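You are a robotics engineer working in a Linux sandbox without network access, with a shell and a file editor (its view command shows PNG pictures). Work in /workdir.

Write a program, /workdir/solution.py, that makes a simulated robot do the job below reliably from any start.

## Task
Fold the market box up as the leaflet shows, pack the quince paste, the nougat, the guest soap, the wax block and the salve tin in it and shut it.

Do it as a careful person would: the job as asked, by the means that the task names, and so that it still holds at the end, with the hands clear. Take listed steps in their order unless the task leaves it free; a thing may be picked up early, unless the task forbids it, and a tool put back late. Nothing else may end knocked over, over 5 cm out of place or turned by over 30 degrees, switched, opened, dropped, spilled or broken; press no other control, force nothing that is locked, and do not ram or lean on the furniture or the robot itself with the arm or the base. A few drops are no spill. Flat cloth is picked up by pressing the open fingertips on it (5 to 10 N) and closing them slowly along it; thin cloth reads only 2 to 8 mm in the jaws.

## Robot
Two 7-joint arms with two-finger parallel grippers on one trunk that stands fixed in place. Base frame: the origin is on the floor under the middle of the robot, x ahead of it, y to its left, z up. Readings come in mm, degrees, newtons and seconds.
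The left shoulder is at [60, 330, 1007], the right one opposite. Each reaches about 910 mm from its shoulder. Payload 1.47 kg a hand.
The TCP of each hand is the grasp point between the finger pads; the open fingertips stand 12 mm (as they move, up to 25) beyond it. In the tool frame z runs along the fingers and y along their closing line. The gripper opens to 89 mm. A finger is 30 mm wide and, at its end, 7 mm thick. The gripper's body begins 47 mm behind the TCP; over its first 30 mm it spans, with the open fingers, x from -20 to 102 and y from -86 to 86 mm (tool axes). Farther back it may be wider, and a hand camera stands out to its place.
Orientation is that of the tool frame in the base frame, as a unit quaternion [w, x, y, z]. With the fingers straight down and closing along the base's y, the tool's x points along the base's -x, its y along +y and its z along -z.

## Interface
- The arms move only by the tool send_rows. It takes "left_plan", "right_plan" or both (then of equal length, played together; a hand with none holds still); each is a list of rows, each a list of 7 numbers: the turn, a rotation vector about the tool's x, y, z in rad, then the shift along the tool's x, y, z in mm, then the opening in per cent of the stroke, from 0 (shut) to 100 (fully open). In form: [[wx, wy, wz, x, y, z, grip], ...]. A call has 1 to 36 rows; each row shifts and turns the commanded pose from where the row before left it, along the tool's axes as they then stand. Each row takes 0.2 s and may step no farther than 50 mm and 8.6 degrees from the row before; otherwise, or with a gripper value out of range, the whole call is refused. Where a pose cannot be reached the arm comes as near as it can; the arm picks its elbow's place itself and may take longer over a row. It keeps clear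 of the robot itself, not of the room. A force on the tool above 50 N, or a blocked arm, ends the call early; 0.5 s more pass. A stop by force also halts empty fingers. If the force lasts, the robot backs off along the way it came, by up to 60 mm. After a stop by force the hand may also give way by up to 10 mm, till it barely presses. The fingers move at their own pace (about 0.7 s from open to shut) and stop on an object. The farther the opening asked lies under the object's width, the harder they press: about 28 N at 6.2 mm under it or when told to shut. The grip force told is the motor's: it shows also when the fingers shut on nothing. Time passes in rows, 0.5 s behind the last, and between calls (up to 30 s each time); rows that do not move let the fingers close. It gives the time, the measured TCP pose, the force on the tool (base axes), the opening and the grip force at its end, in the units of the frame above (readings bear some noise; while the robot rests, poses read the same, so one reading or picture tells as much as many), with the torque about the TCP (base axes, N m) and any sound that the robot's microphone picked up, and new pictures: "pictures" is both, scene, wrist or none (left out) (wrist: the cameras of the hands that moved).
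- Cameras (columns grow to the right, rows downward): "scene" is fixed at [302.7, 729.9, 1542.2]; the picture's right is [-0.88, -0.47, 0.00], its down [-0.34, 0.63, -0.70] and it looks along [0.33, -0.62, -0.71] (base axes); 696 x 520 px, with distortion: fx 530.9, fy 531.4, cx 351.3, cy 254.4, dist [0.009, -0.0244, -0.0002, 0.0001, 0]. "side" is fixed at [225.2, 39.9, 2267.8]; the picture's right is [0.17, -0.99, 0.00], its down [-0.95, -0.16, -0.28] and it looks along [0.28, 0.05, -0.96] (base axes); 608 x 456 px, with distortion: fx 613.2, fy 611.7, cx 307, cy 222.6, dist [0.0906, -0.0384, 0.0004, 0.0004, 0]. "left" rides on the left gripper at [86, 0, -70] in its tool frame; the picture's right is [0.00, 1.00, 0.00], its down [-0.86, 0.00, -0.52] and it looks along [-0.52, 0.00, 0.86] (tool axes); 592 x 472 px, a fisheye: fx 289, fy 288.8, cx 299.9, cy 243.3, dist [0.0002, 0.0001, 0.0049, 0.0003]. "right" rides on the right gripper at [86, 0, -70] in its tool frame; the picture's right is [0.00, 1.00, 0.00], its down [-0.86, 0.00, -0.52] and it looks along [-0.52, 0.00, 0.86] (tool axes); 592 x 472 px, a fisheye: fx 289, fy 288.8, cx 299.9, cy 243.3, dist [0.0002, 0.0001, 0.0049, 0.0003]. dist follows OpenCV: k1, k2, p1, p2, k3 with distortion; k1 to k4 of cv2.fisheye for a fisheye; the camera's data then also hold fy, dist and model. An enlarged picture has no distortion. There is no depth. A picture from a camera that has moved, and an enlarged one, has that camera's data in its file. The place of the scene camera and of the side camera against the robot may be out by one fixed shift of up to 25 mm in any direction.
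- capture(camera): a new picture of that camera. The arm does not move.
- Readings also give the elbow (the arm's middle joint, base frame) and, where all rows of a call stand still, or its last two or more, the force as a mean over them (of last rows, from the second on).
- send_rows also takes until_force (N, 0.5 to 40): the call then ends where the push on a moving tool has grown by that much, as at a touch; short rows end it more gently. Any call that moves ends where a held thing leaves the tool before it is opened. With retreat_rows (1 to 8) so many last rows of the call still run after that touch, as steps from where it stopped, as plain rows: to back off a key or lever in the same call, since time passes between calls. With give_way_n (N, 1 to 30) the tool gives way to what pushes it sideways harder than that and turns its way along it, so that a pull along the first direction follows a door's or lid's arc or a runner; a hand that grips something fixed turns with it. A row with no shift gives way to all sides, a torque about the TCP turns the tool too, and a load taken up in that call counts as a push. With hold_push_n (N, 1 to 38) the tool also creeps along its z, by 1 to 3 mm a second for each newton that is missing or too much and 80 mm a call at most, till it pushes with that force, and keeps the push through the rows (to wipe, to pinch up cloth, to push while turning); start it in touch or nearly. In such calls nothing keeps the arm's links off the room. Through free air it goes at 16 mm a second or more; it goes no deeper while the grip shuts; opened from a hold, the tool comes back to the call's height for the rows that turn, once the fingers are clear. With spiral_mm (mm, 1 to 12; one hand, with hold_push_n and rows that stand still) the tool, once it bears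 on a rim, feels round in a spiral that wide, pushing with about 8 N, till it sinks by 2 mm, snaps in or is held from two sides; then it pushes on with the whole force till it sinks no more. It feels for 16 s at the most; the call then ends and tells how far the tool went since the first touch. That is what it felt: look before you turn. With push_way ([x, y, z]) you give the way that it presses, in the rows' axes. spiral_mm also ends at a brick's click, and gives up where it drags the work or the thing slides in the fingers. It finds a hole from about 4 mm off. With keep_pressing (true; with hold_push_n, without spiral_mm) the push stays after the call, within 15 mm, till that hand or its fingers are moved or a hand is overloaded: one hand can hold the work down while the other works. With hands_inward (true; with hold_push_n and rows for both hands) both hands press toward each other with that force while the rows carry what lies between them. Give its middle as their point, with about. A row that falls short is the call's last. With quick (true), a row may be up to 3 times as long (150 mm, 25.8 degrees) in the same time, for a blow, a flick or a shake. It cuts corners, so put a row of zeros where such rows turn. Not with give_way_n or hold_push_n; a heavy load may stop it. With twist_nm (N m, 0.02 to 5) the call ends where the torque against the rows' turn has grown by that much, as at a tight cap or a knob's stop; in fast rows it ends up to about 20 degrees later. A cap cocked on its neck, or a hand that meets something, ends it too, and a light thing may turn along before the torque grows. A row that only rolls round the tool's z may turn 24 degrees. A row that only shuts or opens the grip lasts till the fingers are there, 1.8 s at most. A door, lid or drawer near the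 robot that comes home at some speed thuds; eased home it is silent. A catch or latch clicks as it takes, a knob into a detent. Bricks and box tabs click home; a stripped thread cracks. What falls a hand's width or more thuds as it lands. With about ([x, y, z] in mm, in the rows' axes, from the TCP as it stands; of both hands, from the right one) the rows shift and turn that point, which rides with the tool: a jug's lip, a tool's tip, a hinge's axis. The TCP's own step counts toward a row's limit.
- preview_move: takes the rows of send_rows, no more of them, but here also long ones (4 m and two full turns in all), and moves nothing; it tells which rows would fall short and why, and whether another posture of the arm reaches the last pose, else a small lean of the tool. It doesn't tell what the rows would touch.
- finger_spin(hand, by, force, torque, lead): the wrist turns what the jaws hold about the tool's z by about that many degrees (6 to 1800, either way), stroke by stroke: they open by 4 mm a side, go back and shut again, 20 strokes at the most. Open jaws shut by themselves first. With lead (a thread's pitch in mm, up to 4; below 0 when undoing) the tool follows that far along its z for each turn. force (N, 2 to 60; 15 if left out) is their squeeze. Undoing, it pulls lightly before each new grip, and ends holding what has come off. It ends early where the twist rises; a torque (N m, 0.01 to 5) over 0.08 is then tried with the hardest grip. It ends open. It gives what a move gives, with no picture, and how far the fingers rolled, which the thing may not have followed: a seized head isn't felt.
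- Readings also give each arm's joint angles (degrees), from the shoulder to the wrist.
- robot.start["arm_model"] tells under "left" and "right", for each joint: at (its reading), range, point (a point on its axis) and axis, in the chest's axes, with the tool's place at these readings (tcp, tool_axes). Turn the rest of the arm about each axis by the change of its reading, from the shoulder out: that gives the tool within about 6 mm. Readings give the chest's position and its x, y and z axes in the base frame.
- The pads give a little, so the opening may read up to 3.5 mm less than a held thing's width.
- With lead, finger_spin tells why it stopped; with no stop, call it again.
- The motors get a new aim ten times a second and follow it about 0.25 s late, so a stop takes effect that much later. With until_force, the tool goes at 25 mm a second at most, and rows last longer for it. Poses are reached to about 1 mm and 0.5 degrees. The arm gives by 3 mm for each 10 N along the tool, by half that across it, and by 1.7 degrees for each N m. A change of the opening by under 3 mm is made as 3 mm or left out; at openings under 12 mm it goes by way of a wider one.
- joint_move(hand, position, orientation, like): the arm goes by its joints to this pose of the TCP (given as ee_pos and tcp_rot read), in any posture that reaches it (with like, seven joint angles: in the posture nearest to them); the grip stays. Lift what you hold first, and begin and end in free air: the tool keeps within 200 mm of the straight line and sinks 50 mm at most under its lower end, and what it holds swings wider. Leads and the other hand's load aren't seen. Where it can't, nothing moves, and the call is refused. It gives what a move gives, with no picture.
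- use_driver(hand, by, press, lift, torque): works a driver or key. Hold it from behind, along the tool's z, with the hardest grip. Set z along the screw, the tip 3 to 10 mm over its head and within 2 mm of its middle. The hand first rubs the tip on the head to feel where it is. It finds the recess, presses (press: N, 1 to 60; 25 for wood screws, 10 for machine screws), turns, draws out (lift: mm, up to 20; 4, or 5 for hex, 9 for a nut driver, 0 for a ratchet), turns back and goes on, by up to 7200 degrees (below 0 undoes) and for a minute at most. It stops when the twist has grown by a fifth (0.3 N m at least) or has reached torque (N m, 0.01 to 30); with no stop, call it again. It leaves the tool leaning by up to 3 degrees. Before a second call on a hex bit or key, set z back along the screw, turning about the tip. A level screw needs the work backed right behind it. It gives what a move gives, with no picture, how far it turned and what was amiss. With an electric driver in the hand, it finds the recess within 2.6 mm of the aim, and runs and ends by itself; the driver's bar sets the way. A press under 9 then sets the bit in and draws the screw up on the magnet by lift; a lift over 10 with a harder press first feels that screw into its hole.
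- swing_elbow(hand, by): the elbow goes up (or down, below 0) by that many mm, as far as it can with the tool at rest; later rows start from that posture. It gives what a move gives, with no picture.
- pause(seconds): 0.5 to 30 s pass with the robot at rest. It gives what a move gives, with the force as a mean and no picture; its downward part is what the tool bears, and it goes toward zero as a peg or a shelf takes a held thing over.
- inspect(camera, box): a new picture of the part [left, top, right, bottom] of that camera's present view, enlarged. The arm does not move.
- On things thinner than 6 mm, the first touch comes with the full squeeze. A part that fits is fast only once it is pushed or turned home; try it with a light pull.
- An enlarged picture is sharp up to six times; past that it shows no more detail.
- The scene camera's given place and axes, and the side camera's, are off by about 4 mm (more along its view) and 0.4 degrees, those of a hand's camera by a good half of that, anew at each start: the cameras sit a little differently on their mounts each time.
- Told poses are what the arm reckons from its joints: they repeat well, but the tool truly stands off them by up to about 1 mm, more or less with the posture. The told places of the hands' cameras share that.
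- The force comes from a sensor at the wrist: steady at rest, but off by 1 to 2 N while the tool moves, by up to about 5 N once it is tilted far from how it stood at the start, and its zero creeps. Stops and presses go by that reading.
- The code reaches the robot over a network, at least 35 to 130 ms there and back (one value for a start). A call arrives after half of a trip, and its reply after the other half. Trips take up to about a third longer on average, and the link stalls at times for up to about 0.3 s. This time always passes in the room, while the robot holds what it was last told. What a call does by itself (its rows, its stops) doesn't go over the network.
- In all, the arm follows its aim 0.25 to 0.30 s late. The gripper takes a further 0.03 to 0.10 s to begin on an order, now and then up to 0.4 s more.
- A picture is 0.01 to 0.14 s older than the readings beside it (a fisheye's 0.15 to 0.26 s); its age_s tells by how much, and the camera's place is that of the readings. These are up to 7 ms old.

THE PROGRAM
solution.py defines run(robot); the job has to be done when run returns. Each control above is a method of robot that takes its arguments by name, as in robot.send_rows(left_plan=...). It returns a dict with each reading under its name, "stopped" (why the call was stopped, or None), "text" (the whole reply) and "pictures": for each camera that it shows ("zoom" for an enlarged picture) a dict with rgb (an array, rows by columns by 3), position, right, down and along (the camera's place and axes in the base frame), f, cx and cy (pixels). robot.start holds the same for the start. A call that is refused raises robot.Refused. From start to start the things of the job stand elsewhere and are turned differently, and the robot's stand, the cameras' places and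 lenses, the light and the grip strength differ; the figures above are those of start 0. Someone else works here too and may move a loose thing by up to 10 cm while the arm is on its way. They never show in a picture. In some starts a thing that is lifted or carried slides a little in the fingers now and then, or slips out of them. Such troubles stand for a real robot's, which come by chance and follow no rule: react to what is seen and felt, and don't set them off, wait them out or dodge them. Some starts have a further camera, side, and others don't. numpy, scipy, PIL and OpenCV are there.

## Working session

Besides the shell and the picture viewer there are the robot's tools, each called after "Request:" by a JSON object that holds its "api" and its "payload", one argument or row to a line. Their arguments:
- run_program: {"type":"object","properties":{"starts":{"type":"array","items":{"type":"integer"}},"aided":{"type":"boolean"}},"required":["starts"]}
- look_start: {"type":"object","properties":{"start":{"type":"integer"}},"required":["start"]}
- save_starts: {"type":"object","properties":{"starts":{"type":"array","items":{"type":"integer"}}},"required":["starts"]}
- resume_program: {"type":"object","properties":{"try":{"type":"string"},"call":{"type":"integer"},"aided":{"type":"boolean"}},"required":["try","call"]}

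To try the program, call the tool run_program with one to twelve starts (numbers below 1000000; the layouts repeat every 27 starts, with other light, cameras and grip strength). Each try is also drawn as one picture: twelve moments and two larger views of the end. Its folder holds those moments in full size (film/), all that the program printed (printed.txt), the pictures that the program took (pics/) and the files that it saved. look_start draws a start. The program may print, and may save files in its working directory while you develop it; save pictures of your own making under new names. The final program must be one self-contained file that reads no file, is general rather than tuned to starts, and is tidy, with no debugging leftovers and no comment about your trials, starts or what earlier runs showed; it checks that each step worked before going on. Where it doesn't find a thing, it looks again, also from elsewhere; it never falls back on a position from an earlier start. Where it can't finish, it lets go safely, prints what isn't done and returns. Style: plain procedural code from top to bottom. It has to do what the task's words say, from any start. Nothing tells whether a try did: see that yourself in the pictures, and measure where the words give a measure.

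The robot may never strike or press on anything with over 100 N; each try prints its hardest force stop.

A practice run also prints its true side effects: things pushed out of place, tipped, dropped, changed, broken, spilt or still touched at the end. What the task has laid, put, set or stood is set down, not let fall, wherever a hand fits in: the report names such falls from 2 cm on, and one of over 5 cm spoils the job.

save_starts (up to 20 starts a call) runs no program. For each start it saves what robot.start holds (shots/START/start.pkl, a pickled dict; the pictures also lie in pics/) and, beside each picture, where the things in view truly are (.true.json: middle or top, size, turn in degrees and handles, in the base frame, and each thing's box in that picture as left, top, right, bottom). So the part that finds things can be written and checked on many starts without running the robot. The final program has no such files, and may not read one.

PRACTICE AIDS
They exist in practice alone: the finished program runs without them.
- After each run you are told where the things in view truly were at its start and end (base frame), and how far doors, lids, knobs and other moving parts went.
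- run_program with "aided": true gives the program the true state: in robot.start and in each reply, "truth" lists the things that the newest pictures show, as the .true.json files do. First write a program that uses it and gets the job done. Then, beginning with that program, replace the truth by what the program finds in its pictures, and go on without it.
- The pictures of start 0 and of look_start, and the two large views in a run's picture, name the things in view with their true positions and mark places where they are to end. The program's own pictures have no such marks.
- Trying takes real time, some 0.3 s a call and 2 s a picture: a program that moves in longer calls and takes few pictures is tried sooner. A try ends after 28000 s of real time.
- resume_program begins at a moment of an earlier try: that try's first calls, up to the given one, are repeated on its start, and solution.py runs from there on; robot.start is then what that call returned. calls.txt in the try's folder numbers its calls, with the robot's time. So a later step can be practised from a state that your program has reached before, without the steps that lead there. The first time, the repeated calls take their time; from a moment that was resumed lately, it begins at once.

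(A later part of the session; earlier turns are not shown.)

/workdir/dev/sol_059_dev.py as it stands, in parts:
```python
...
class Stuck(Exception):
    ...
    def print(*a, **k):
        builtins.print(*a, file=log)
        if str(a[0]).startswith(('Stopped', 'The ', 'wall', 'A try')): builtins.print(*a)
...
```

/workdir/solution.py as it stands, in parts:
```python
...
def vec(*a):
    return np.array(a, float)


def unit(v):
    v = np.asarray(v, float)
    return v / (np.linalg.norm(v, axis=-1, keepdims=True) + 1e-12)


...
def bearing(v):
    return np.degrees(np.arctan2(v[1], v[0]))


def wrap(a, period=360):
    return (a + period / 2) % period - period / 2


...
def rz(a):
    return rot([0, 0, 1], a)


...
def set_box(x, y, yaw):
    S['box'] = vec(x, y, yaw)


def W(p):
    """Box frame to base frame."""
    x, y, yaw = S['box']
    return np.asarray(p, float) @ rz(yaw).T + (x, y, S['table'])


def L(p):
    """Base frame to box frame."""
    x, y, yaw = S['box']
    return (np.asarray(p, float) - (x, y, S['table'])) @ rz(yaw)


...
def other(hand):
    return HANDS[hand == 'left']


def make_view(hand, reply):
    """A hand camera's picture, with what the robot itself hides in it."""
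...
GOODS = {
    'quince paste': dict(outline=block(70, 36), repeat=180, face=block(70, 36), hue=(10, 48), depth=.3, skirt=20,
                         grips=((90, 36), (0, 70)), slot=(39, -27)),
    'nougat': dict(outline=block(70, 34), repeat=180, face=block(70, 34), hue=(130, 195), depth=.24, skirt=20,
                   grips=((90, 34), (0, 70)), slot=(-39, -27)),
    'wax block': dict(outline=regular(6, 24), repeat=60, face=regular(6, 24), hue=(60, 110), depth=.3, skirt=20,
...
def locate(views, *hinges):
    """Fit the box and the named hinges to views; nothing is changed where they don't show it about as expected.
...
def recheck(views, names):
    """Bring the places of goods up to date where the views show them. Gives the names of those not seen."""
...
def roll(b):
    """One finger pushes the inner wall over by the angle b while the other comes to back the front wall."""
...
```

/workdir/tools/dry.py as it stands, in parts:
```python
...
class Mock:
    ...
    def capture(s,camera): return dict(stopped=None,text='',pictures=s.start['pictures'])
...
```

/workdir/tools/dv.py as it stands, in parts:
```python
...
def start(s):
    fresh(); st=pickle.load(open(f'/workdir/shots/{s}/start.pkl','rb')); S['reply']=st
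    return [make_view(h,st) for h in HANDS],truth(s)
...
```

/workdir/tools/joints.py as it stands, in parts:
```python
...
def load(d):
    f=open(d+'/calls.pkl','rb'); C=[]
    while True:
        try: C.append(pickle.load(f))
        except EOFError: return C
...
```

```bash
cd /workdir; cat src/d_goods.py
```

```text
# ---------------------------------------------------------------- surveying

def survey_views():
    """Views of the whole table, from two places for each hand."""
    views = []
    for left, right, height in ((450, -400, 390), (190, -130, 360)):
        z = S['table'] + height
        fly_high(150, 2.5, left=(vec(600, left, z), down(90), OPEN), right=(vec(600, right, z), down(-90), OPEN))
        views += look(*HANDS)
    return views


def close_views():
    """Views of the table from lower down, stop by stop along it."""
    for x, y in ((520, 330), (700, 300), (600, 480), (600, 170)):
        z = S['table'] + 280
        fly_high(150, left=tip_at((x, y, z), down(0), OPEN), right=tip_at((x, 40 - y, z), down(0), OPEN))
        yield look(*HANDS)


def find_anywhere(views, names):
    S['goods'].update(find_goods(views, names, grid(330, 1000, -600, 700, 2, HEIGHT)))


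def search_goods(names):
    """Look all over the table for goods whose places are not known."""
    for views in close_views():
        find_anywhere(views, [name for name in names if name not in S['goods']])
        if all(name in S['goods'] for name in names):
            return
    raise Stuck('not found: ' + ', '.join(name for name in names if name not in S['goods']))


def survey():
    views = survey_views()
    more = close_views()
    while find_blank(views) < .7 or find_edge(views) < .12:
        views += next(more, None) or give_up("the blank or the table's edge is not to be seen")
    S['table doubt'] = 2
    S['goods'] = {}
    find_anywhere(views, GOODS)
    if len(S['goods']) < len(GOODS):
        search_goods(GOODS)
    map_table(views)


# ---------------------------------------------------------------- handling the goods

GRIP_HEIGHT = 7


def radius(name):
    return np.linalg.norm(GOODS[name]['outline'], axis=1).max()


def off_good(name, points):
    """How far points lie beside a good on the table."""
    place, flat = S['goods'][name], points[..., :2].reshape(-1, 2)
    return outside_silhouette(GOODS[name]['outline'], 0, flat, place, vec(0, 0, 1)).reshape(points.shape[:-1])


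def off_tray(points):
    """How far points lie beside the folded box and its open lid."""
    local = L(points)
    return np.max([abs(local[..., 0]) - 88, -72 - local[..., 1], local[..., 1] - 270], 0)


def in_tray(place):
    x, y, _ = L((*place[:2], 0))
    return 'back' in S['angles'] and abs(x) < 80 and abs(y) < 62


def wrist_bend(d, R):
    """How far the tool points under the forearm's line, or aside from it; d leads from the shoulder to the wrist."""
    length, level = np.linalg.norm(d, axis=-1), unit(d * (1, 1, 0))
    dip = np.arccos(np.clip((length ** 2 + 427 ** 2 - 297 ** 2) / (2 * 427 * length), -1, 1))
    slope = np.degrees(np.arcsin(d[..., 2] / length) - dip) - 21
    under, aside = level @ R[:, 2] * sind(slope) - R[2, 2] * cosd(slope), np.cross(level, R[:, 2])[..., 2]
    return np.degrees(np.arcsin(np.minimum(np.hypot(excess(under), aside), 1)) - np.arcsin(excess(-under)))


def arm_strain(hand, tips, R):
    """How far a fingertip place is out of the arm's reach, or asks for too straight a wrist."""
    d = tips - 270 * R[:, 2] - SHOULDER[hand]
    length = np.linalg.norm(d, axis=-1)
    return excess(length - 708) + excess(280 - length) + 4 * excess(14 - wrist_bend(d, R))


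def grip_rotation(a, tilt):
    return lean(a + 180, tilt) @ down(a)


def grip_point(place, tilt):
    floor = 1.8 * in_tray(place)
    return vec(*place[:2], S['table'] + floor + max(GRIP_HEIGHT, 3.5 + tip_drop(grip_rotation(0, tilt))))


def hand_crowding(name, tips, R, opening):
    """How much the fingers would meet other goods or the tray's walls, and the hand anything tall."""
    corners = [(x, s * (opening / 2 + y), 0) for x in (-16, 0, 16) for y in (0, 10) for s in (-1, 1)]
    fingers = tips[..., None, :] + corners @ R.T
    body = tips[..., None, :] + [(110, 0, -100), (-57, 0, -100), (0, 86, -100), (0, -86, -100), (-50, 0, -180)] @ R.T
    clear = np.min([np.full(tips.shape[:-1], 99.)]
                   + [off_good(n, fingers).min(-1) for n in S['goods'] if n != name], 0)
    tall = room(body).min(-1)
    if in_tray(S['goods'][name]) and tips.ndim == 1:
        clear = min(clear, ((84, 63) - abs(L(fingers)[:, :2])).min() + 3)
    elif 'back' in S['angles']:
        tall = np.minimum(tall, off_tray(body).min(-1) + 20)
    return 8 * excess(4 - clear) + .5 * excess(15 - tall)


def best_grip(name, packing):
    """The best way to grip a good where it lies: (cost, hand, bearing, tilt, width, opening)."""
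    good, place = GOODS[name], S['goods'][name]
    hand = HANDS[int(place[1] < 0)]
    choices = []
    for closing, width in good['grips'][:1 if packing else None]:
        for a in place[2] + closing + 90 + np.arange(0, 360, good['repeat']):
            twist = abs(wrap(a - outward(hand, place)))
            for tilt in (0,) if packing else (0, 10, 18, 25, 31, 37, 43):
                p, R = grip_point(place, tilt), grip_rotation(a, tilt)
                for spare in (24, 12):
                    opening = min(width + spare, OPEN)
                    cost = (10 * arm_strain(hand, p, R) + hand_crowding(name, p, R, opening)
                            + .02 * twist + 2 * max(twist - 110, 0) + .15 * tilt + .2 * (24 + width - opening))
                    choices.append((cost, hand, a, tilt, width, opening))
    return min(choices)


def can_pack(name):
    return best_grip(name, True)[0] < 30


def recheck(views, names):
    """Bring the places of goods up to date where the views show them. Gives the names of those not seen."""
    missing = []
    for name in names:
        x, y, _ = S['goods'][name]
        seen = find_goods(views, [name], grid(x - 140, x + 140, y - 140, y + 140, 1.25, HEIGHT))
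        S['goods'].update(seen)
        missing += [name] * (not seen)
    return missing


def find_again(name):
    S['goods'].pop(name, None)
    search_goods([name])
    fly(*map(parked, HANDS))


def take(name, packing):
    """Grip a good on the table. Gives (hand, bearing, tilt, width), or None where it has to be tried afresh."""
    _, hand, a, tilt, width, opening = best_grip(name, packing)
    place, R = S['goods'][name], grip_rotation(a, tilt)
    p = grip_point(place, tilt)
    back = .2 * unit((SHOULDER[hand] - p) * (1, 1, 0)) + (0, 0, 1)
    low = 70 if in_tray(place) else 45
    ways = {hand: [raised(hand, 150), tip_at(p + 143 * back, R, opening), tip_at(p + low * back, R, opening)]}
    if abs(L(pose(other(hand))[0])[0]) < 200 and 'back' in S['angles']:
        ways[other(hand)] = parked(other(hand))
    fly(**ways)
    if recheck(look(hand), [name]):
        find_again(name)
        return None
    seen = S['goods'][name]
    turned = wrap(seen[2] - place[2], GOODS[name]['repeat'])
    if np.linalg.norm(seen[:2] - place[:2]) > 15 or abs(turned) > 15:
        return None
    a += turned
    p, R = grip_point(seen, tilt), grip_rotation(a, tilt)
    go(**{hand: [tip_at(p + (0, 0, z), R, opening) for z in (low - 10, 19)]}, holding=True)
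    go(**{hand: tip_at(p, R, opening)}, step=7, until_force=5)
    if pose(hand)[0][2] < tip_at(p, R, opening)[0][2] + 4:
        go(**{hand: tip_at(p, R, width)[:2] + (width + 9,)})
        go(**{hand: here(hand, gap=0)}, rest=1, holding=True)
        if -4 < gap_of(hand) - width < 8:
            return hand, a, tilt, gap_of(hand)
    go(**{hand: here(hand, gap=opening)}, rest=2)
    go(**{hand: raised(hand, 75)})
    return None


def still_held(hand, width):
    return abs(gap_of(hand) - width) < 3.5


def lost(name, hand):
    """After a slip: open the hand, and look for the good under it."""
    p = pose(hand)[0]
    S['goods'][name] = vec(p[0], p[1], 0)
    go(**{hand: [raised(hand, 40)[:2] + (60,), raised(hand, 130)[:2] + (OPEN,)]})
    if recheck(look(hand), [name]):
        find_again(name)


def set_down(hand, aim):
    """Lower a held good till it bears, and give how far over the aim that was."""
    go(**{hand: (aim[0] - (0, 0, 3), aim[1], 0)}, step=5, until_force=3, holding=True)
    return pose(hand)[0][2] - aim[0][2]


def free_spot(name, hand, a, tilt, width, in_the_way):
    """Where to put a good so that it is near enough to pack and out of the way: (fingertip place, bearing)."""
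    start = grip_point(S['goods'][name], tilt)
    spots = grid(380, 860, -560, 640, 12, start[2] - S['table']).reshape(-1, 3)
    spots = spots[(spots[:, 0] > edge_x(spots[:, 1]) + 55) & (room(spots) > 55)]
    distance = np.linalg.norm((spots - SHOULDER[hand])[:, :2], axis=1)
    cost = (.2 * np.linalg.norm(spots - start, axis=1) + 1.5 * excess(distance - 650)
            + 4 * excess(in_the_way(spots) + radius(name) + 15)
            + 2 * excess(95 - room(spots)) + 50 * ((spots[:, 1] < 0) != (hand == 'right')))
    for n in S['goods'].keys() - {name}:
        cost += 5 * excess(radius(name) + 32 - off_good(n, spots))
    if not in_tray(start):
        for s in (.25, .5, .75):
            between = start + (spots - start) * s
            cost += 5 * excess(min(55, room(start)) - room(between))
            if 'back' in S['angles']:
                cost += 5 * excess(min(70, off_tray(start)) - off_tray(between))
    choices = []
    for b in outward(hand, start) + np.arange(-90, 91, 15):
        twist = abs(wrap(b - bearing((spots - SHOULDER[hand]).T)))
        total = (cost + hand_crowding(name, spots, grip_rotation(b, tilt), width + 14)
                 + .2 * twist + 2 * excess(twist - 80))
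        for s in (.33, .67, 1):
            total += 10 * arm_strain(hand, start + (spots - start) * s, grip_rotation(a + (b - a) * s, tilt))
        choices.append((total.min(), total.argmin(), b))
    _, i, b = min(choices)
    return spots[i], b


def passes_others(name, way):
    """Whether a good's way leads close by another one that lies on the table."""
    return any(off_good(n, way).min() < radius(n) + 30
               for n, place in S['goods'].items() if n != name and not in_tray(place))


def shift_good(name, in_the_way):
    """Move a good to a better place on the table, or part of the way there."""
    from_tray = in_tray(S['goods'][name])
    grip = take(name, False)
    if grip is None:
        return
    hand, a, tilt, width = grip
    place = S['goods'][name]
    start = grip_point(place, tilt)
    a = outward(hand, start) + wrap(a - outward(hand, start))
    spot, b = free_spot(name, hand, a, tilt, width, in_the_way)

    def at(s, height):
        p = start + (spot - start) * s + (0, 0, height)
        return tip_at(p, grip_rotation(a + (b - a) * s, tilt), width)[:2] + (0,)

    lift = 62 if from_tray else 27 if passes_others(name, np.linspace(start, spot, 12)) else 9
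    fly(**{hand: [here(hand, (0, 0, lift))] + [at(s, lift) for s in (.33, .67, 1)] + [at(1, 6)]},
        speed=1, holding=True)
    if not still_held(hand, width):
        return lost(name, hand)
    set_down(hand, at(1, 0))
    S['goods'][name] = vec(*spot[:2], place[2] + b - a)
    go(**{hand: here(hand, gap=min(width + 14, OPEN))}, rest=1)
    go(**{hand: raised(hand, 60)})
    if recheck(look(hand), [name]):
        find_again(name)


def pack_good(name):
    """One try at taking a good from the table into its place in the box."""
    grip = take(name, True)
    if grip is None:
        return
    hand, a, _, width = grip
    place, slot = S['goods'][name], vec(*GOODS[name]['slot'], GRIP_HEIGHT + 1.8)
    toward = outward(hand, W(slot))
    b = toward + wrap(S['box'][2] - toward, 180)

    def at(p):
        return tip_at(W(p), down(b), width)[:2] + (0,)

    side = np.sign(L((*place[:2], 0))[0])
    gate = vec(side * 145, slot[1], GRIP_HEIGHT)
    way = np.linspace(grip_point(place, 0), W(gate), 12)
    lift = vec(0, 0, 27 if passes_others(name, way) else 12)
    over = vec(0, 0, 58)
    fly(**{hand: [here(hand, lift), at(gate + lift), at(gate + over + (0, 0, 2)), at(slot + over)]},
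        speed=1, holding=True)
    if not still_held(hand, width):
        return lost(name, hand)
    if not locate(look(hand)):
        overview(other(hand))
    for inward in (0, 9, 18):
        slot[0] = GOODS[name]['slot'][0] - inward * np.sign(slot[0])
        go(**{hand: at(slot + over)}, holding=True)
        if not still_held(hand, width) or set_down(hand, at(slot)) < 30:
            break
        go(**{hand: here(hand, (0, 0, 8))}, holding=True)
    else:
        raise Stuck('the %s does not go down into the box' % name)
    if not still_held(hand, width):
        return lost(name, hand)
    go(**{hand: here(hand, gap=width + 5)}, rest=1)
    go(**{hand: raised(hand, 110)})
    S['goods'][name] = vec(*W(slot)[:2], place[2] + b - a)
    recheck(look(hand), [name])


def try_with(name, attempt, *arguments):
    """One try at moving a good. If it is broken off, the good is set down and looked for afresh."""
    try:
        attempt(name, *arguments)
    except Stuck as trouble:
        print('A try was broken off: %s.' % trouble)
        for hand in HANDS:
            put_down(hand)
            go(**{hand: raised(hand, 200)}, short_ok=True)
        unwind(*HANDS)
        find_again(name)


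def pack_goods():
    def near_box(points):
        return 75 - off_tray(points)

    for _ in range(3):
        for name in GOODS:
            for _ in range(10):
                if in_tray(S['goods'][name]):
                    break
                if can_pack(name):
                    try_with(name, pack_good)
                else:
                    try_with(name, shift_good, near_box)
            else:
                raise Stuck('the %s could not be packed' % name)
        fly(left=parked('left'), right=[raised('right', 130), tip((-5, 0, 130), down(0), OPEN)])
        missing = recheck(look('right'), GOODS)
        if missing:
            missing = recheck(overview(*HANDS), missing)
        for name in missing:
            find_again(name)
        if all(map(in_tray, S['goods'].values())):
            return
    raise Stuck('the goods do not stay in the box')


# ---------------------------------------------------------------- bringing the blank to the table's edge

# Where a fingertip sits in a notch of the blank and the way out of it; the notches that the two hands can use together.
NOTCHES = {'back': (vec(123, 132.6, 0), vec(13, 5, 0)), 'front': (vec(101, -137.3, 0), vec(7, -7, 0))}
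PAIRS = [((first, s), (second, -s)) for first, second in (('back', 'back'), ('back', 'front'), ('front', 'back'))
         for s in (-1, 1)]
FIELD = np.stack(np.meshgrid(*[np.arange(-480, 481, 4.)] * 2, indexing='ij'), -1)


def distances(mask):
    return 4 * (cv2.distanceTransform((~mask).astype(np.uint8), cv2.DIST_L2, 5)
                - cv2.distanceTransform(mask.astype(np.uint8), cv2.DIST_L2, 5))


FROM_BLANK = distances(on_blank(FIELD) | np.any(
    [np.hypot(abs(FIELD[..., 0]) - p[0], FIELD[..., 1] - p[1]) < 24 for p, _ in NOTCHES.values()], 0))
FROM_WORK = distances(np.any([(abs(FIELD[..., 0]) < x) & (FIELD[..., 1] < y)
                              for x, y in ((215, 10), (182, 225), (140, 300))], 0))


def placed(poses, points):
    """Points of the blank on the table, for many poses (x, y, yaw) at once."""
    c, s = cosd(poses[..., 2:]), sind(poses[..., 2:])
    x, y = np.asarray(points, float).T[:2]
    return np.stack([poses[..., :1] + c * x - s * y, poses[..., 1:2] + s * x + c * y], -1)


def field_at(field, poses, points):
    """A distance field of the blank at points of the table, for many poses at once."""
    c, s = cosd(poses[..., 2:]), sind(poses[..., 2:])
    x, y = points[:, 0] - poses[..., :1], points[:, 1] - poses[..., 1:2]
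    i, j = (np.clip(np.round((v + 480) / 4).astype(int), 0, 240) for v in (c * x + s * y, c * y - s * x))
    return field[i, j]


def track(corners, count=8):
    """Poses along the legs between corner poses; one more axis, for the legs."""
    s = np.linspace(0, 1, count + 1)[:, None]
    return corners[..., :-1, None, :] * (1 - s) + corners[..., 1:, None, :] * s


def stretch(poses, pair):
    """For both hands: how far a notch is out of easy reach, and how much of a lean across the blank makes up for it."""
    arms = placed(poses, [NOTCHES[kind][0] * (s, 1, 1) for kind, s in pair]) - [SHOULDER[h][:2] for h in HANDS]
    sideways = placed(poses * (0, 0, 1), [(s, 0) for _, s in pair])
    return excess(np.linalg.norm(arms, axis=-1) - 690), excess((unit(arms) * sideways).sum(-1))


def pair_trouble(poses, pair):
    """What speaks against guiding the blank through each leg with the fingers in a pair of notches."""
    tips = placed(poses, [NOTCHES[kind][0] * (s, 1, 1) for kind, s in pair])
    x, y = tips[..., 0], tips[..., 1]
    short, gain = stretch(poses, pair)
    trouble = (excess(short - 60 * gain ** 2 - 5) + .03 * short + excess(edge_x(y) - 45 - x)
               + excess(65 - room(tips))).max((-1, -2))
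    trouble += excess(118 - y[..., 0] + y[..., 1]).max(-1)
    at_edge = abs(x - edge_x(y) + 5) < 22
    return trouble + (excess(np.diff(x, axis=-2) - .5) * (at_edge[..., 1:, :] | at_edge[..., :-1, :])).sum((-1, -2))


def in_the_way(corners, points):
    """How deep points lie in what the blank sweeps, or in the space that folding needs."""
    swept = field_at(FROM_BLANK, track(corners), points).min((-2, -3)) - 6
    return -np.minimum(swept, field_at(FROM_WORK, corners[..., -1, :], points))


def work_x(y):
    """The base lies so far onto the table that the front parts overhang, but the hands have room before the trunk."""
    return edge_x(y) + np.clip(425 - edge_x(y), 14, 33)


def square_yaw():
    """The box's turn when its front lies along the table's edge."""
    return -90 - np.degrees(np.arctan(S['edge'][1]))


def rate_ways(corners):
    """The cost of ways for the blank, and the pair of notches for each of their legs.

    A pair that has failed to move the blank costs more to begin with.
    """
    poses = track(corners)
    middle = placed(poses, [(0, 55)])[..., 0, :]
    trouble = excess(edge_x(middle[..., 1]) + 45 - middle[..., 0]).max((1, 2))
    clearance = min(12, room(placed(S['box'], RIM)).min())
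    trouble += excess(clearance - room(placed(poses, RIM[::6]))).max((1, 2, 3))
    goal = corners[:, -1]
    wings = placed(goal, [(-85, 195), (85, 195)]) - [SHOULDER[hand][:2] for hand in HANDS]
    trouble += excess(np.linalg.norm(wings, axis=-1) - 706).max(1)
    pairs = np.stack([pair_trouble(poses, pair) for pair in PAIRS], -1)
    choices = np.indices((len(PAIRS),) * 3 + (1,)).reshape(4, -1).T
    options = 20 * pairs[:, range(4), choices].sum(-1) + 50 * (np.diff(choices) != 0).sum(1)
    options += 60 * S['slips'][choices[:, 0]] ** 2
    depth = in_the_way(corners, np.array(list(S['goods'].values()))) + [radius(name) for name in S['goods']]
    goods = (80 * (depth > 0) + .3 * np.clip(depth + 15, 0, 60)).sum(1)
    length = np.linalg.norm(np.diff(corners, axis=1) * (1, 1, 3), axis=-1).sum(1)
    cost = 20 * trouble + options.min(1) + goods + .1 * length + .2 * abs(goal[:, 1] - 40)
    return cost, choices[options.argmin(1)]


def plan_way():
    """A way for the blank to the table's edge, ending with a straight pull: its corner poses and pairs of notches."""
    random = np.random.default_rng(1)
    start = S['box'].copy()
    square = square_yaw()
    start[2] = square + wrap(start[2] - square)

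    def ways(v):
        y = np.clip(v[:, 6], -10, 90)
        goal = np.column_stack([work_x(y), y, np.full(len(y), square)])
        straight = start + (goal + (22, 0, 0) - start)[:, None] * vec(0, 1, 2, 3)[:, None] / 3
        return np.hstack([straight + np.pad(v[:, :6].reshape(-1, 2, 3), ((0, 0), (1, 1), (0, 0))), goal[:, None]])

    spread = vec(60, 60, 25, 50, 50, 20, 40)
    tries = random.normal(size=(1500, 7)) * spread + (0, 0, 0, 0, 0, 0, 40)
    for scale in np.geomspace(.6, .06, 9):
        best = tries[np.argsort(rate_ways(ways(tries))[0])[:25]]
        tries = np.vstack([best, np.repeat(best, 16, 0) + random.normal(size=(400, 7)) * spread * scale])
    cost, pairs = rate_ways(ways(tries))
    i = cost.argmin()
    return ways(tries)[i], pairs[i]


def search_blank():
    if find_blank(survey_views()) < .7:
        raise Stuck('the blank is not to be seen')


def see_blank():
    """Whether the hands see the blank about where it should be; if not, it is looked for afresh."""
    views = look(*HANDS)
    if fit_box(views, PANELS, reaches=(20, 14, 8, 5, 3)) > .6:
        recheck(views, [n for n, place in S['goods'].items() if field_at(FROM_BLANK, S['box'], place[None]) < 110])
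        return True
    search_blank()
    return False


def guide_blank(corners, pair):
    """Set a shut fingertip in each of two opposite notches and slide the blank through the corner poses.

    Beyond the table's edge a finger reaches deeper, so that the overhanging card cannot dip under it.
    """
    expected = S['box'].copy()
    seats = {}
    for hand, (kind, s) in zip(HANDS, pair):
        p, out = (v * (s, 1, 1) for v in NOTCHES[kind])
        twists = [max(abs(wrap(q[2] + flip - outward(hand, placed(q, [p])[0]))) for q in corners) for flip in (0, 180)]
        seats[hand] = p, out, 180 * np.argmin(twists)

    def at(hand, q, z, loose=0):
        p, out, a = seats[hand]
        short, gain = (v[HANDS.index(hand)] for v in stretch(q, pair))
        R = lean(q[2] + 90 + 90 * np.sign(p[0]), min(short / 4, 15 * gain)) @ down(q[2] + a)
        return tip_at((*placed(q, [p + loose * out])[0], S['table'] + z + 11.5 * abs(R[2, 0])), R)

    def level(hand, q):
        x, y = placed(q, [seats[hand][0]])[0]
        return touches.get(hand, S['table']) - S['table'] - np.interp(edge_x(y) - x, [18, 26], [2, 10])

    fly_high(150, **{h: at(h, corners[0], 120, 1) for h in HANDS})
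    fly(**{h: at(h, corners[0], 30, 1) for h in HANDS})
    if not see_blank() or np.abs(S['box'] - expected).max() > 12:
        return
    corners = corners.copy()
    corners[0] += S['box'] - expected
    go(**{h: at(h, corners[0], 7, 1) for h in HANDS})
    touches = {}
    for hand in HANDS:
        if go(**{hand: at(hand, corners[0], -6, 1)}, step=3, until_force=4)['stopped']:
            touches[hand] = S['table'] + pose(hand)[0][2] - at(hand, corners[0], 0, 1)[0][2]
    if touches:
        S['table'], S['table doubt'] = np.mean(list(touches.values())) + .4, .7
    poses = np.vstack([corners[:1], *track(corners, 6)[:, 1:]])
    go(**{h: [at(h, q, level(h, q)) for q in poses] for h in HANDS}, step=7, turn=2, rest=1)
    goal = corners[-1]
    go(**{h: [at(h, goal, z, .3) for z in (level(h, goal) + 2, 70)] for h in HANDS})
    set_box(*goal[:2], wrap(goal[2]))
    see_blank()


def at_work_place():
    x, y, yaw = S['box']
    return abs(x - work_x(y)) < 7 and -20 < y < 100 and abs(wrap(yaw - square_yaw())) < 3.5


def bring_blank():
    S['slips'] = np.zeros(len(PAIRS))
    for _ in range(20):
        if at_work_place():
            corners, pairs = np.array([S['box'], S['box']]), None
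        else:
            corners, pairs = plan_way()
        blocking = [n for n, place in S['goods'].items() if in_the_way(corners, place[None])[0] + radius(n) > 0]
        if blocking:
            try_with(blocking[0], shift_good, lambda points: in_the_way(corners, points))
        elif pairs is None:
            break
        else:
            legs = np.argmax(np.r_[pairs, -1] != pairs[0])
            try:
                guide_blank(corners[:legs + 1], PAIRS[pairs[0]])
            except Stuck as trouble:
                print('A try was broken off: %s.' % trouble)
                search_blank()
            moved = S['box'] - corners[0]
            S['slips'][pairs[0]] += np.linalg.norm((*moved[:2], 3 * wrap(moved[2]))) < 15
    else:
        raise Stuck("the blank could not be brought to the table's edge")
    views = []
    for x, a in ((-60, 180), (-150, 0)):
        fly(left=[raised('left', 110), tip((x - 15, 30, 120), down(150 if a else 0), OPEN)],
            right=[raised('right', 110), tip((15 - x, 30, 120), down(30 if a else 180), OPEN)], short_ok=True)
        views += look(*HANDS)
    if fit_box(views, PANELS, reaches=(5, 3, 2, 2), calibrate=True) < .65:
        raise Stuck('the blank is not where it was brought')
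```

```bash
cd /workdir; cat dev/shim.py; cat tools/lg.sh; ls runs | tail -20
```

```text
# ======== development shim
import pickle as _pk, copy as _cp, glob as _gl, sys as _sys, traceback as _tb
_D = {'n': 0, 'T': {}, 'looks': [], 'marks': [], 'step': ''}
_call0, _go0, _look0, _fit0, _run0, _recheck0, _scan0 = call, go, look, fit_box, run, recheck, scan_hinge
_SHORT = {'left side': 'left side', 'front wall': 'front', 'wall top': 'rim', 'inner wall': 'inner', 'back wall': 'back', 'lid flap': 'flap',
          'right lid wing': 'right wing', 'left lid wing': 'left wing'}
def _state():
    st = {k: v for k, v in S.items() if k != 'robot'}
    st['reply'] = {k: v for k, v in S['reply'].items() if k not in ('pictures', 'text', 'truth')}
    return _cp.deepcopy(st)
def _note(r):
    for t in r.get('truth') or []:
        n = t['name'].replace('market box ', '')
        _D['T'][_SHORT.get(n, n)] = dict(t, t=r.get('t', S['reply']['t']))
def call(name, **kw):
    _D['n'] += 1
    q0 = {h: S['reply'][h + '_joint angles'] for h in HANDS}
    r = _call0(name, **kw); _note(r)
    if name not in ('capture', 'pause'):
        with open('calls.pkl', 'ab') as f_: _pk.dump((_D['n'], name, kw, q0, {k: v for k, v in r.items() if k not in ('pictures', 'truth')}), f_)
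    extra = [l for l in r['text'].split('\n') if l.startswith(('heard', 'stopped', 'stops')) or 'out of reach' in l or 'other arm' in l]
    if name not in ('capture', 'pause'):
        s = ''
        for h in HANDS:
            if h + '_plan' in kw:
                p, R = pose(h); g = gap_of(h); J = r[h + '_joint angles']
                s += ' %s%s F%s g%.1f' % (h[0].upper(), np.round(L(p + R[:, 2] * tip_ahead(g))).astype(int).tolist(), np.round(rz(-S['box'][2]) @ r[h + '_force']).astype(int).tolist(), g)
                if J[5] < 10: s += ' J6=%.0f' % J[5]
                if abs(J[0]) > 140: s += ' J1=%.0f' % J[0]
                if abs(J[6]) > 160: s += ' J7=%.0f' % J[6]
        f = _sys._getframe(1)
        while f.f_code.co_name in ('go', 'fly', 'call', '_go0'): f = f.f_back
        print(('#%d %.0fs %s' % (_D['n'], r['t'], f.f_code.co_name) + s).replace(', ', ','), ' | '.join(e[:130] for e in extra).replace('the force on the tool changed by as much as was asked', 'touch').split('; the commanded')[0])
    return r
def look(*hands):
    time.sleep(.3); views = []; replies = []
    for h in hands:
        call('capture', camera=h); views.append(make_view(h, S['reply']))
        replies.append((h, _D['n'], {k: v for k, v in S['reply']['pictures'][h].items() if k != 'rgb'}))
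    if SCENE and _sys._getframe(1).f_code.co_name not in ('survey_views', 'close_views', 'see_blank', 'take', 'pack_good', 'shift_good'): call('capture', camera='scene')
    _D['looks'].append(dict(S=_state(), cams=replies, T=_cp.deepcopy(_D['T']), by=[_sys._getframe(i).f_code.co_name for i in (1, 2)], step=_D['step']))
    _pk.dump(_D['looks'], open('looks.pkl', 'wb'))
    return views
def _truthline():
    b = _D['T'].get('market box')
    if not b: return ''
    e = rz(-b['yaw']) @ vec(*(S['box'][:2] - b['centre'][:2]), 0)
    return 'err(%.1f,%.1f,%.1f) tilt%d%s ' % (e[0], e[1], wrap(S['box'][2] - b['yaw']), b['tilt'], '' if b['t'] > S['reply']['t'] - 2 else ' OLD') + ' '.join(
        '%s=%.0f/%.0f' % (''.join(w[0] for w in n.split()) if ' ' in n else n, v['now'], S['angles'].get(n, 0)) for n, v in _D['T'].items()
        if 'now' in v and v['t'] > S['reply']['t'] - 2 and abs(v['now'] - S['angles'].get(n, 0)) > 3.5)
def fit_box(views, names, *a, **kw):
    b = S['box'].copy(); share = _fit0(views, names, *a, **kw)
    who = _sys._getframe(1).f_code.co_name
    if who == 'locate': who = '@' + _sys._getframe(2).f_code.co_name
    if who != 'find_blank' or kw.get('calibrate'):
        print('   fit %s L%d %.2f' % (who, len(_D['looks']) - 1, share), np.round(S['box'], 1).tolist(), 'z%.1f' % S['table'], 'moved', np.round(S['box'] - b, 1).tolist(), _truthline())
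    t = _D['T'].get('market box')
    if CHEAT and who[0] == '@' and t:
        if t['tilt'] < 5 and (np.abs(S['box'][:2] - t['centre'][:2]).max() > 2.5 or abs(wrap(S['box'][2] - t['yaw'])) > 1.5):
            set_box(*t['centre'][:2], t['yaw']); print('   CHEAT')
        elif t['tilt'] >= 5: S['box'] = b
        for n, v in _D['T'].items():
            if 'now' in v and v['t'] > S['reply']['t'] - 2 and n in S['angles']: S['angles'][n] = v['now']
    return share
def T(tag=''):
    call('capture', camera='scene'); b = _D['T']['market box']; e = L((*b['centre'][:2], 740))
    print('   T', tag, 'box at (%.0f,%.0f,%.1f) tilt%d' % (e[0], e[1], wrap(b['yaw'] - S['box'][2]), b['tilt']), ' '.join(
        '%s=%.0f' % (''.join(w[0] for w in n.split()) if ' ' in n else n, v['now']) for n, v in _D['T'].items() if 'now' in v and v['t'] > S['reply']['t'] - .5 and abs(v['now']) > 3),
        '|', ' '.join('%s F%s M%s g%.1f' % (h[0].upper(), np.round(rz(-S['box'][2]) @ S['reply'][h + '_force']).astype(int).tolist(), np.round(rz(-S['box'][2]) @ S['reply'][h + '_ft_torque'], 2).tolist(), gap_of(h)) for h in HANDS).replace(', ', ','))
def _gooderr(n, p):
    t = _D['T'].get(n)
    return '%s%s' % (n[:2], np.round(p).astype(int).tolist()) + (' err(%.1f,%.1f,%.0f) z%d tilt%d' % (*(p[:2] - t['centre'][:2]), wrap(p[2] - t['yaw'] + 30 * (n == 'wax block'), GOODS[n]['repeat']), t['centre'][2], t['tilt']) if t else '')
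def recheck(views, names):
    m = _recheck0(views, names)
    if names: print('   see L%d' % (len(_D['looks']) - 1), ' '.join(n + ' NONE' if n in m else _gooderr(n, S['goods'][n]) for n in names))
    return m
def scan_hinge(views, h):
    a = _scan0(views, h); t = _D['T'].get(h, {})
    print('   scan L%d %s %d true %s%s' % (len(_D['looks']) - 1, h, a, t.get('now'), ' OLD' * (t.get('t', 0) < S['reply']['t'] - 3)))
    return a
def _wrap(i, what, step):
    def f():
        if _D.get('resume') is not None:
            if i < _D['resume']['i']: return
            S.update(_D['resume']['S']); S['reply'].update(S['robot'].start); _D['n'] = _D['resume']['n']; _D['T'] = _D['resume']['T']; _D['resume'] = None
        if i > LAST: return
        _D['step'] = step.__name__
        _D['marks'].append(dict(i=i, S=_state(), n=_D['n'], T=_cp.deepcopy(_D['T']))); _pk.dump(_D['marks'], open('marks.pkl', 'wb'))
        print('==== STEP %d %s after call %d  wall %.0f' % (i, step.__name__, _D['n'], time.time() - _D['t0']))
        try: step()
        except Stuck: _tb.print_exc(limit=-3, file=_sys.stdout); call('capture', camera='scene'); raise
        if i == 0: print('   edge', np.round(S['edge'], 3), ' '.join(_gooderr(n, p) for n, p in S['goods'].items()))
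    return what, f
def run(robot):
    global print
    _D['t0'] = time.time(); log = open('log.txt', 'w', buffering=1); import builtins
    def print(*a, **k):
        builtins.print(*a, file=log)
        if str(a[0]).startswith(('Stopped', 'The ', 'wall', 'A try')): builtins.print(*a)
    _tb_print = _tb.print_exc
    _tb.print_exc = lambda limit=None, file=None: _tb_print(limit=limit, file=log)
    S['reply'] = dict(robot.start); _note(robot.start)
    if robot.start['t'] > .5:
        ms = [m for k in FROM.split() for f in _gl.glob('/workdir/runs/%s*/marks.pkl' % k) for m in _pk.load(open(f, 'rb'))]
        if EXP: ms += [dict(k, n=k['cams'][-1][1]) for r in FROM.split() for f in _gl.glob('/workdir/runs/%s*/looks.pkl' % r) for k in _pk.load(open(f, 'rb'))]
        _D['resume'] = min(ms, key=lambda m: abs(m['S']['reply']['t'] - robot.start['t']) + np.abs(np.array(m['S']['reply']['left_ee_pos']) - robot.start['left_ee_pos']).sum() / 10)
        if EXP: _D['resume']['i'] = EXP[0]; STEPS[EXP[0]] = ('experiment', EXP[1])
    STEPS[:] = [_wrap(i, *s) for i, s in enumerate(STEPS)]
    _run0(robot)
    print('wall %.0f sim %.0f' % (time.time() - _D['t0'], S['reply']['t']))
#!/bin/bash
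# lg.sh run from-step [width]: the log from a step on, without tracebacks
awk -v s="STEP $2 " 'index($0,s){p=1} p' $(ls -d /workdir/runs/$1* | head -1)/log.txt | grep -v '^  File\|^    \|^Traceback\|^<run\|withdraw\|^Stopped' | sed 's/ F\[-\?[01],-\?[01],-\?[01]\]//g; s/ g0.0//g; s/ tilt0//; s/stopped in row/row/; s/stops so far: [0-9]*, the hardest at [0-9]* N//' | cut -c1-${3:-165}
088_start225
088_start226
088_start227
088_start228
088_start229
088_start230
088_start231
088_start263
089_start232
089_start233
089_start234
089_start235
089_start237
089_start238
089_start239
089_start240
089_start241
089_start242
089_start249
089_start290
```

```bash
cd /workdir; cat > dev/peek.py <<'E'
def run(robot):
    seen = {}
    for cam in ('scene', 'left', 'right'):
        for t in robot.capture(camera=cam).get('truth') or []:
            seen[t['name']] = t
    for n, t in seen.items():
        print(n, t.get('centre'), t.get('yaw'), t.get('tilt'), t.get('now'))
    print(robot.start['text'][:1500])
E
cp dev/peek.py solution.py
```

```text
(no output)
```

Request:
{"api": "resume_program", "payload": {
  "try": "089_start240",
  "call": 321,
  "aided": true
}}

```text
start 240: the program ran to its end; ended at 539 s after 3 calls; force stops 0; side effects: market box lid is still touched; picture: runs/090_start240/film.png
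truly, at the start (base frame, mm): market box middle [566.0, -119.0, 741.0], turned 24.0 degrees; quince paste middle [455.0, -293.0, 750.0], turned -73.0 degrees; market box inside top [565.0, -118.0, 742.0], turned 24.0 degrees; nougat middle [531.0, -404.0, 750.0], turned -94.0 degrees; guest soap middle [776.0, -381.0, 750.0], turned -41.0 degrees; wax block middle [569.0, 231.0, 750.0], turned -166.0 degrees; salve tin middle [642.0, 333.0, 750.0], turned 149.0 degrees; market box lid flap middle [454.0, 131.0, 741.0], turned to 0.0 degrees (shut 90.0, open 0.0); market box lid middle [489.0, 52.0, 741.0], turned to -0.0 degrees (shut 90.0, open 0.0); market box left lid wing middle [395.0, 13.0, 741.0], turned to 0.0 degrees (shut 90.0, open 0.0); market box left front ear middle [504.0, -253.0, 741.0], turned to -0.0 degrees (shut 90.0, open 0.0); market box right lid wing middle [580.0, 96.0, 741.0], turned to 0.0 degrees (shut 90.0, open 0.0); market box back wall middle [527.0, -32.0, 741.0], turned to -0.0 degrees (shut 90.0, open 0.0); market box left side middle [464.0, -165.0, 741.0], turned to -0.0 degrees (shut 90.0, open 0.0); market box left back ear middle [425.0, -78.0, 741.0], turned to 0.0 degrees (shut 90.0, open 0.0); market box right back ear middle [628.0, 13.0, 741.0], turned to 0.0 degrees (shut 90.0, open 0.0)
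truly, at the end (base frame, mm): market box middle [527.0, -19.0, 741.0], turned -1.0 degrees; quince paste middle [571.0, -50.0, 752.0], turned -1.0 degrees; market box inside top [527.0, -17.0, 742.0], turned -1.0 degrees; nougat middle [487.0, -52.0, 752.0], turned 178.0 degrees; guest soap middle [528.0, 9.0, 752.0], turned 88.0 degrees; wax block middle [476.0, 8.0, 752.0], turned 178.0 degrees; salve tin middle [580.0, 1.0, 752.0], turned 148.0 degrees; market box lid middle [527.0, -14.0, 802.0], turned to 80.2 degrees (shut 90.0, open 0.0); market box back wall middle [529.0, 52.0, 767.0], turned to 90.5 degrees (shut 90.0, open 0.0); market box wall top middle [526.0, -87.0, 792.0], turned to 84.3 degrees (shut 90.0, open 0.0); market box lid flap middle [526.0, -80.0, 792.0], turned to 97.0 degrees (shut 90.0, open 0.0); market box right lid wing middle [609.0, -22.0, 784.0], turned to 92.1 degrees (shut 90.0, open 0.0); market box left lid wing middle [446.0, -19.0, 784.0], turned to 92.7 degrees (shut 90.0, open 0.0); market box right back ear middle [588.0, 47.0, 767.0], turned to 90.3 degrees (shut 90.0, open 0.0); market box front wall middle [525.0, -90.0, 767.0], turned to 89.4 degrees (shut 90.0, open 0.0); market box left back ear middle [470.0, 50.0, 766.0], turned to 90.1 degrees (shut 90.0, open 0.0)
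truly, parts that move: market box lid flap turns from 90 (shut) to 0 (open) degrees: 0 at the start, 0 to 104.1 on the way, 97 at the end; market box lid turns from 90 (shut) to 0 (open) degrees: -0 at the start, -0.9 to 80.6 on the way, 80.2 at the end; market box left lid wing turns from 90 (shut) to 0 (open) degrees: 0 at the start, 0 to 172 on the way, 92.7 at the end; market box left front ear turns from 90 (shut) to 0 (open) degrees: -0 at the start, -9.4 to 169.8 on the way, 89.6 at the end; market box right lid wing turns from 90 (shut) to 0 (open) degrees: 0 at the start, 0 to 172 on the way, 92.1 at the end; market box back wall turns from 90 (shut) to 0 (open) degrees: -0 at the start, -1.8 to 90.5 on the way, 90.5 at the end; market box left side turns from 90 (shut) to 0 (open) degrees: -0 at the start, -18.8 to 138.1 on the way, 89.9 at the end; market box left back ear turns from 90 (shut) to 0 (open) degrees: 0 at the start, -4 to 168.8 on the way, 90.1 at the end
market box [527.0, -19.0, 741.0] -1.0 0 None
quince paste [571.0, -50.0, 752.0] -1.0 1 None
market box inside None -1.0 None None
nougat [487.0, -52.0, 752.0] 178.0 0 None
guest soap [528.0, 9.0, 752.0] 88.0 0 None
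wax block [476.0, 8.0, 752.0] 178.0 0 None
salve tin [580.0, 1.0, 752.0] 148.0 0 None
market box lid [527.0, -14.0, 802.0] None None 80.2
market box back wall [529.0, 52.0, 767.0] None None 90.5
market box wall top [526.0, -87.0, 792.0] None None 84.3
market box lid flap [526.0, -80.0, 792.0] None None 97.0
market box right lid wing [609.0, -22.0, 784.0] None None 92.1
market box left lid wing [446.0, -19.0, 784.0] None None 92.7
market box right back ear [588.0, 47.0, 767.0] None None 90.3
market box front wall [525.0, -90.0, 767.0] None None 89.4
market box left back ear [470.0, 50.0, 766.0] None None 90.1
t: 538.9
left_ee_pos: [528.1, 2.2, 822.3]
left_tcp_rot: [0.377, 0.926, -0.014, -0.002]
left_force: [-5.8, 7.0, 22.5]
left_ft_torque: [-0.1, 0.04, 0.08]
left_finger_gap: 0.0
left_gripper_force: 21.7
left_joint angles: [-8.4, 30.5, 36.6, 118.0, 52.3, 30.0, -24.8]
left_elbow: [248.0, 326.0, 1238.1]
right_ee_pos: [523.4, -147.5, 838.9]
right_tcp_rot: [0.128, -0.687, 0.705, 0.121]
right_force: [-0.1, -0.1, -0.3]
right_ft_torque: [0.03, -0.03, -0.01]
right_finger_gap: 39.9
right_gripper_force: 0.1
right_joint angles: [-17.9, 15.4, 34.4, 127.0, 18.7, 35.5, 91.7]
right_elbow: [182.9, -339.0, 1277.8]
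left joints allow a turn about the tool's z of: [230.0, -210.0]
chest position: [-0.5, 0.1, 1006.9]
chest axes: [[1.0, 0.0, 0.0005], [0.0, 1.0, -0.0002], [-0.0005, 0.0002, 1.0]]
```

```bash
cd /workdir; cp bak/solution_v7.py solution.py; cat runs/089_start240/pics/342_right.json; cat > tools/goods_scatter.py <<'E'
import sys, glob, json, os, importlib.util, numpy as np, cv2
spec = importlib.util.spec_from_file_location('sol', '/workdir/bak/solution_v7.py'); m = importlib.util.module_from_spec(spec); spec.loader.exec_module(m)
from scipy.spatial.transform import Rotation
S = m.S
CAM = np.column_stack([(0, 1, 0), m.unit((-.86, 0, -.52)), m.unit((-.52, 0, .86))])
def view(f, gap):
    j = json.load(open(f[:-4] + '.json')); hand = 'left' if 'left' in os.path.basename(f) else 'right'
    j['rgb'] = cv2.imread(f)[..., ::-1].copy()
    A = np.column_stack([j['right'], j['down'], j['along']]); R = A @ CAM.T
    p = np.array(j['position']) - R @ (86, 0, -70)
    q = np.roll(Rotation.from_matrix(R).as_quat(), 1)
    o = m.other(hand)
    reply = {'pictures': {hand: j}, hand + '_ee_pos': p, hand + '_tcp_rot': q, hand + '_finger_gap': gap, o + '_ee_pos': [0, 2000, 2000], o + '_tcp_rot': q, o + '_finger_gap': 0, o + '_elbow': [0, 2000, 2300]}
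    return m.make_view(hand, reply), p, R
if __name__ == '__main__':
  for d in sorted(sum([glob.glob('/workdir/runs/%s*' % a) for a in sys.argv[1:]], [])):
    files = sorted(glob.glob(d + '/pics/*_right.png'))
    S.clear(); S.update(table=740., mount={h: np.zeros(6) for h in m.HANDS}, edge=(300, 0))
    for f in files[::-1]:
        v, p, R = view(f, 88.8)
        if abs(p[2] - (740 + 130 + 12.5)) < 3 and R[2, 2] < -.995 and abs(m.wrap(m.bearing(R[:, 0]) + 90)) < 15:
            S['angles'] = {**{n: 90 for n in m.PANELS if n != 'base'}, 'rim': 85, 'inner': 95, 'back': 30, 'lid': 0, 'flap': 45}
            yaw = m.bearing(R[:, 0]); c = p + m.rz(yaw) @ (5, 0, 0); m.set_box(c[0], c[1], yaw)
            ok = m.locate([v]); S['goods'] = {n: m.vec(*m.W((*g['slot'], 0))[:2], 0) for n, g in m.GOODS.items()}
            miss = m.recheck([v], m.GOODS); out = ''
            for n, g in m.GOODS.items():
                pl = S['goods'][n]; o = m.L(np.pad(g['outline'] @ m.rz(pl[2])[:2, :2].T + pl[:2], ((0, 0), (0, 1))))
                c = m.L((*pl[:2], 0))[:2] - g['slot']
                out += ' %s(%4.1f,%4.1f|%2.0f)' % (n[:2], *c, abs(o[:, 0]).max()) if n not in miss else ' %s MISSING     ' % n[:2]
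            print(os.path.basename(d)[4:], os.path.basename(f)[:3], int(ok), out); break
    else: print(os.path.basename(d), 'none')
E
python3 tools/goods_scatter.py 085 088 089
```

```text
{"position": [490.8, -74.0, 953.4], "right": [-1.0, -0.0018, 0.0014], "down": [-0.0009, 0.8551, 0.5185], "along": [-0.0022, 0.5185, -0.8551], "f": 289.0, "cx": 299.9, "cy": 243.3, "fy": 288.8, "dist": [0.0002, 0.0001, 0.0049, 0.0003], "model": "fisheye", "age_s": 0.184}085_start209 none
start210 300 1  qu(-0.2,-2.3|74) no(-0.6,-3.8|76) wa(-2.4,-1.2|75) sa(-3.6,-0.2|71) gu(-1.3,-0.0|22)
start211 321 1  qu(-0.2,-2.9|74) no(-1.4,-0.5|76) wa(-2.9,-0.3|77) sa(-1.4,-0.3|74) gu( 0.6,-1.2|21)
start212 372 1  qu(-3.5,-0.4|71) no(-5.5,-0.4|79) wa(-4.4,-2.1|78) sa(-1.1,-1.2|74) gu(-3.7,-0.0|24)
start213 346 1  qu( 0.2,-1.3|74) no(-2.6,-0.1|77) wa(-3.3,-0.8|77) sa(-3.1, 0.2|72) gu(-1.3, 0.6|21)
start214 321 1  qu(-0.9,-2.1|73) no(-4.0,-6.1|79) wa(-5.8,-2.0|79) sa(-2.4, 0.7|73) gu(-0.9, 0.8|22)
start215 327 1  qu(-1.8,-5.2|73) no(-3.9,-3.3|78) wa(-3.4,-3.0|77) sa(-0.3,-3.9|75) gu(-1.5,-2.3|22)
start216 298 1  qu(-1.0,-4.9|73) no(-2.6,-7.2|77) wa(-6.6,-1.7|80) sa(-2.2,-1.9|73) gu(-2.2,-1.9|22)
start217 332 1  qu( 2.6,-1.0|77) no( 1.2,-6.2|73) wa(-0.1,-0.5|76) sa(-1.2,-1.0|74) gu(-1.2, 0.3|21)
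start218 322 1  qu(-0.9, 1.0|73) no(-6.2, 0.8|80) wa(-5.5, 0.1|79) sa(-2.2, 3.6|73) gu(-5.0, 3.0|25)
start219 323 1  qu( 1.7,-3.5|77) no(-3.6,-5.2|78) wa(-1.4, 0.3|75) sa(-0.5, 1.0|74) gu( 0.1, 1.9|20)
start220 301 1  qu(-0.2, 0.2|74) no(-3.8,-3.4|79) wa(-3.3, 3.1|76) sa(-0.7, 4.2|74) gu(-2.8, 3.7|23)
start221 335 1  qu(-4.2,-1.5|70) no(-6.0,-2.7|81) wa( 0.7, 0.1|72) sa(-3.5, 1.4|71) gu(-1.8, 0.8|22)
start222 491 1  qu(-0.4,-0.0|74) no(-0.5, 0.2|75) wa(-4.1, 1.2|77) sa(-2.1, 3.9|73) gu(-1.2, 1.4|21)
start223 326 1  qu(-1.8,-1.8|72) no(-2.2,-5.3|77) wa(-1.8,-1.0|75) sa(-1.7, 1.4|73) gu(-1.9,-0.2|22)
start224 362 1  qu(-3.5,-0.3|71) no(-2.6,-4.8|77) wa(-2.3, 0.4|76) sa(-3.7, 0.1|71) gu MISSING     
start225 361 1  qu(-1.7,-3.0|72) no(-3.2,-5.4|78) wa(-7.0, 0.5|80) sa(-3.3,-1.1|72) gu(-0.6, 0.9|21)
start226 296 1  qu(-1.6,-2.0|73) no(-2.1,-3.9|77) wa(-2.4, 0.6|75) sa(-2.1, 0.9|73) gu(-1.2, 0.0|22)
start227 312 1  qu( 2.2, 0.5|76) no(-1.1,-3.6|75) wa(-5.0, 1.8|78) sa(-4.3, 1.8|71) gu(-1.6, 1.9|22)
start228 357 1  qu(-3.1,-1.5|71) no(-4.3,-4.1|79) wa(-4.1, 1.0|77) sa(-3.5, 0.2|71) gu(-2.9, 1.2|23)
start229 303 1  qu(-1.4,-0.2|73) no(-0.3,-5.3|75) wa(-0.3,-1.2|73) sa(-2.6,-2.3|72) gu(-0.7,-1.1|21)
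start230 308 1  qu(-0.3,-1.0|74) no( 0.6,-0.4|73) wa(-3.4,-3.3|77) sa(-3.5,-1.0|71) gu(-1.6,-0.6|22)
start231 316 1  qu(-0.4, 1.2|74) no(-4.3,-3.6|79) wa(-5.2, 2.8|80) sa(-2.2, 2.5|73) gu(-2.5, 4.8|23)
088_start263 none
start232 310 1  qu( 0.7, 0.0|75) no(-1.1,-2.1|76) wa(-4.6, 2.5|78) sa(-2.7, 3.4|72) gu(-0.3, 1.9|20)
089_start233 none
start234 321 1  qu( 1.9,-1.4|76) no(-2.1,-6.2|76) wa(-3.6, 0.6|77) sa(-1.6, 0.3|73) gu(-1.6, 2.1|22)
start235 323 1  qu(-1.6,-1.1|73) no(-3.9,-4.3|79) wa(-3.3, 0.6|77) sa(-4.4, 0.6|71) gu(-3.7, 1.1|24)
start237 325 1  qu(-0.5,-1.0|74) no(-1.2, 0.4|75) wa(-0.9,-1.2|75) sa(-2.5,-2.1|72) gu(-0.7, 1.2|21)
start238 298 1  qu( 1.1, 0.8|76) no(-0.7,-3.8|76) wa(-6.1, 1.3|80) sa(-1.4, 3.8|74) gu(-1.3, 2.5|22)
start239 386 1  qu(-0.7,-2.7|74) no(-4.7,-1.2|79) wa(-5.4,-2.6|79) sa(-1.8,-0.5|73) gu(-2.5, 1.2|23)
start240 342 1  qu( 5.7,-2.7|80) no(-1.3,-7.6|75) wa(-2.5, 0.5|76) sa(-1.3,-2.4|74) gu(-0.6,-1.2|21)
start241 326 1  qu(-2.1, 0.8|72) no(-2.3,-2.6|77) wa(-4.3, 2.3|77) sa(-2.2, 2.6|73) gu(-2.9, 2.2|23)
start242 346 1  qu( 1.2, 0.9|75) no(-2.1,-3.4|78) wa(-4.1, 3.1|78) sa(-2.0, 2.5|73) gu(-2.0, 4.6|22)
start249 347 1  qu(-2.8,-0.2|72) no(-2.2,-3.1|76) wa(-7.1, 1.9|81) sa(-6.3, 1.3|69) gu(-2.5, 1.2|23)
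start290 336 1  qu( 2.4,-0.5|77) no(-1.6,-5.4|76) wa(-1.7, 0.1|75) sa( 0.6, 3.3|76) gu(-3.1, 2.4|23)
```

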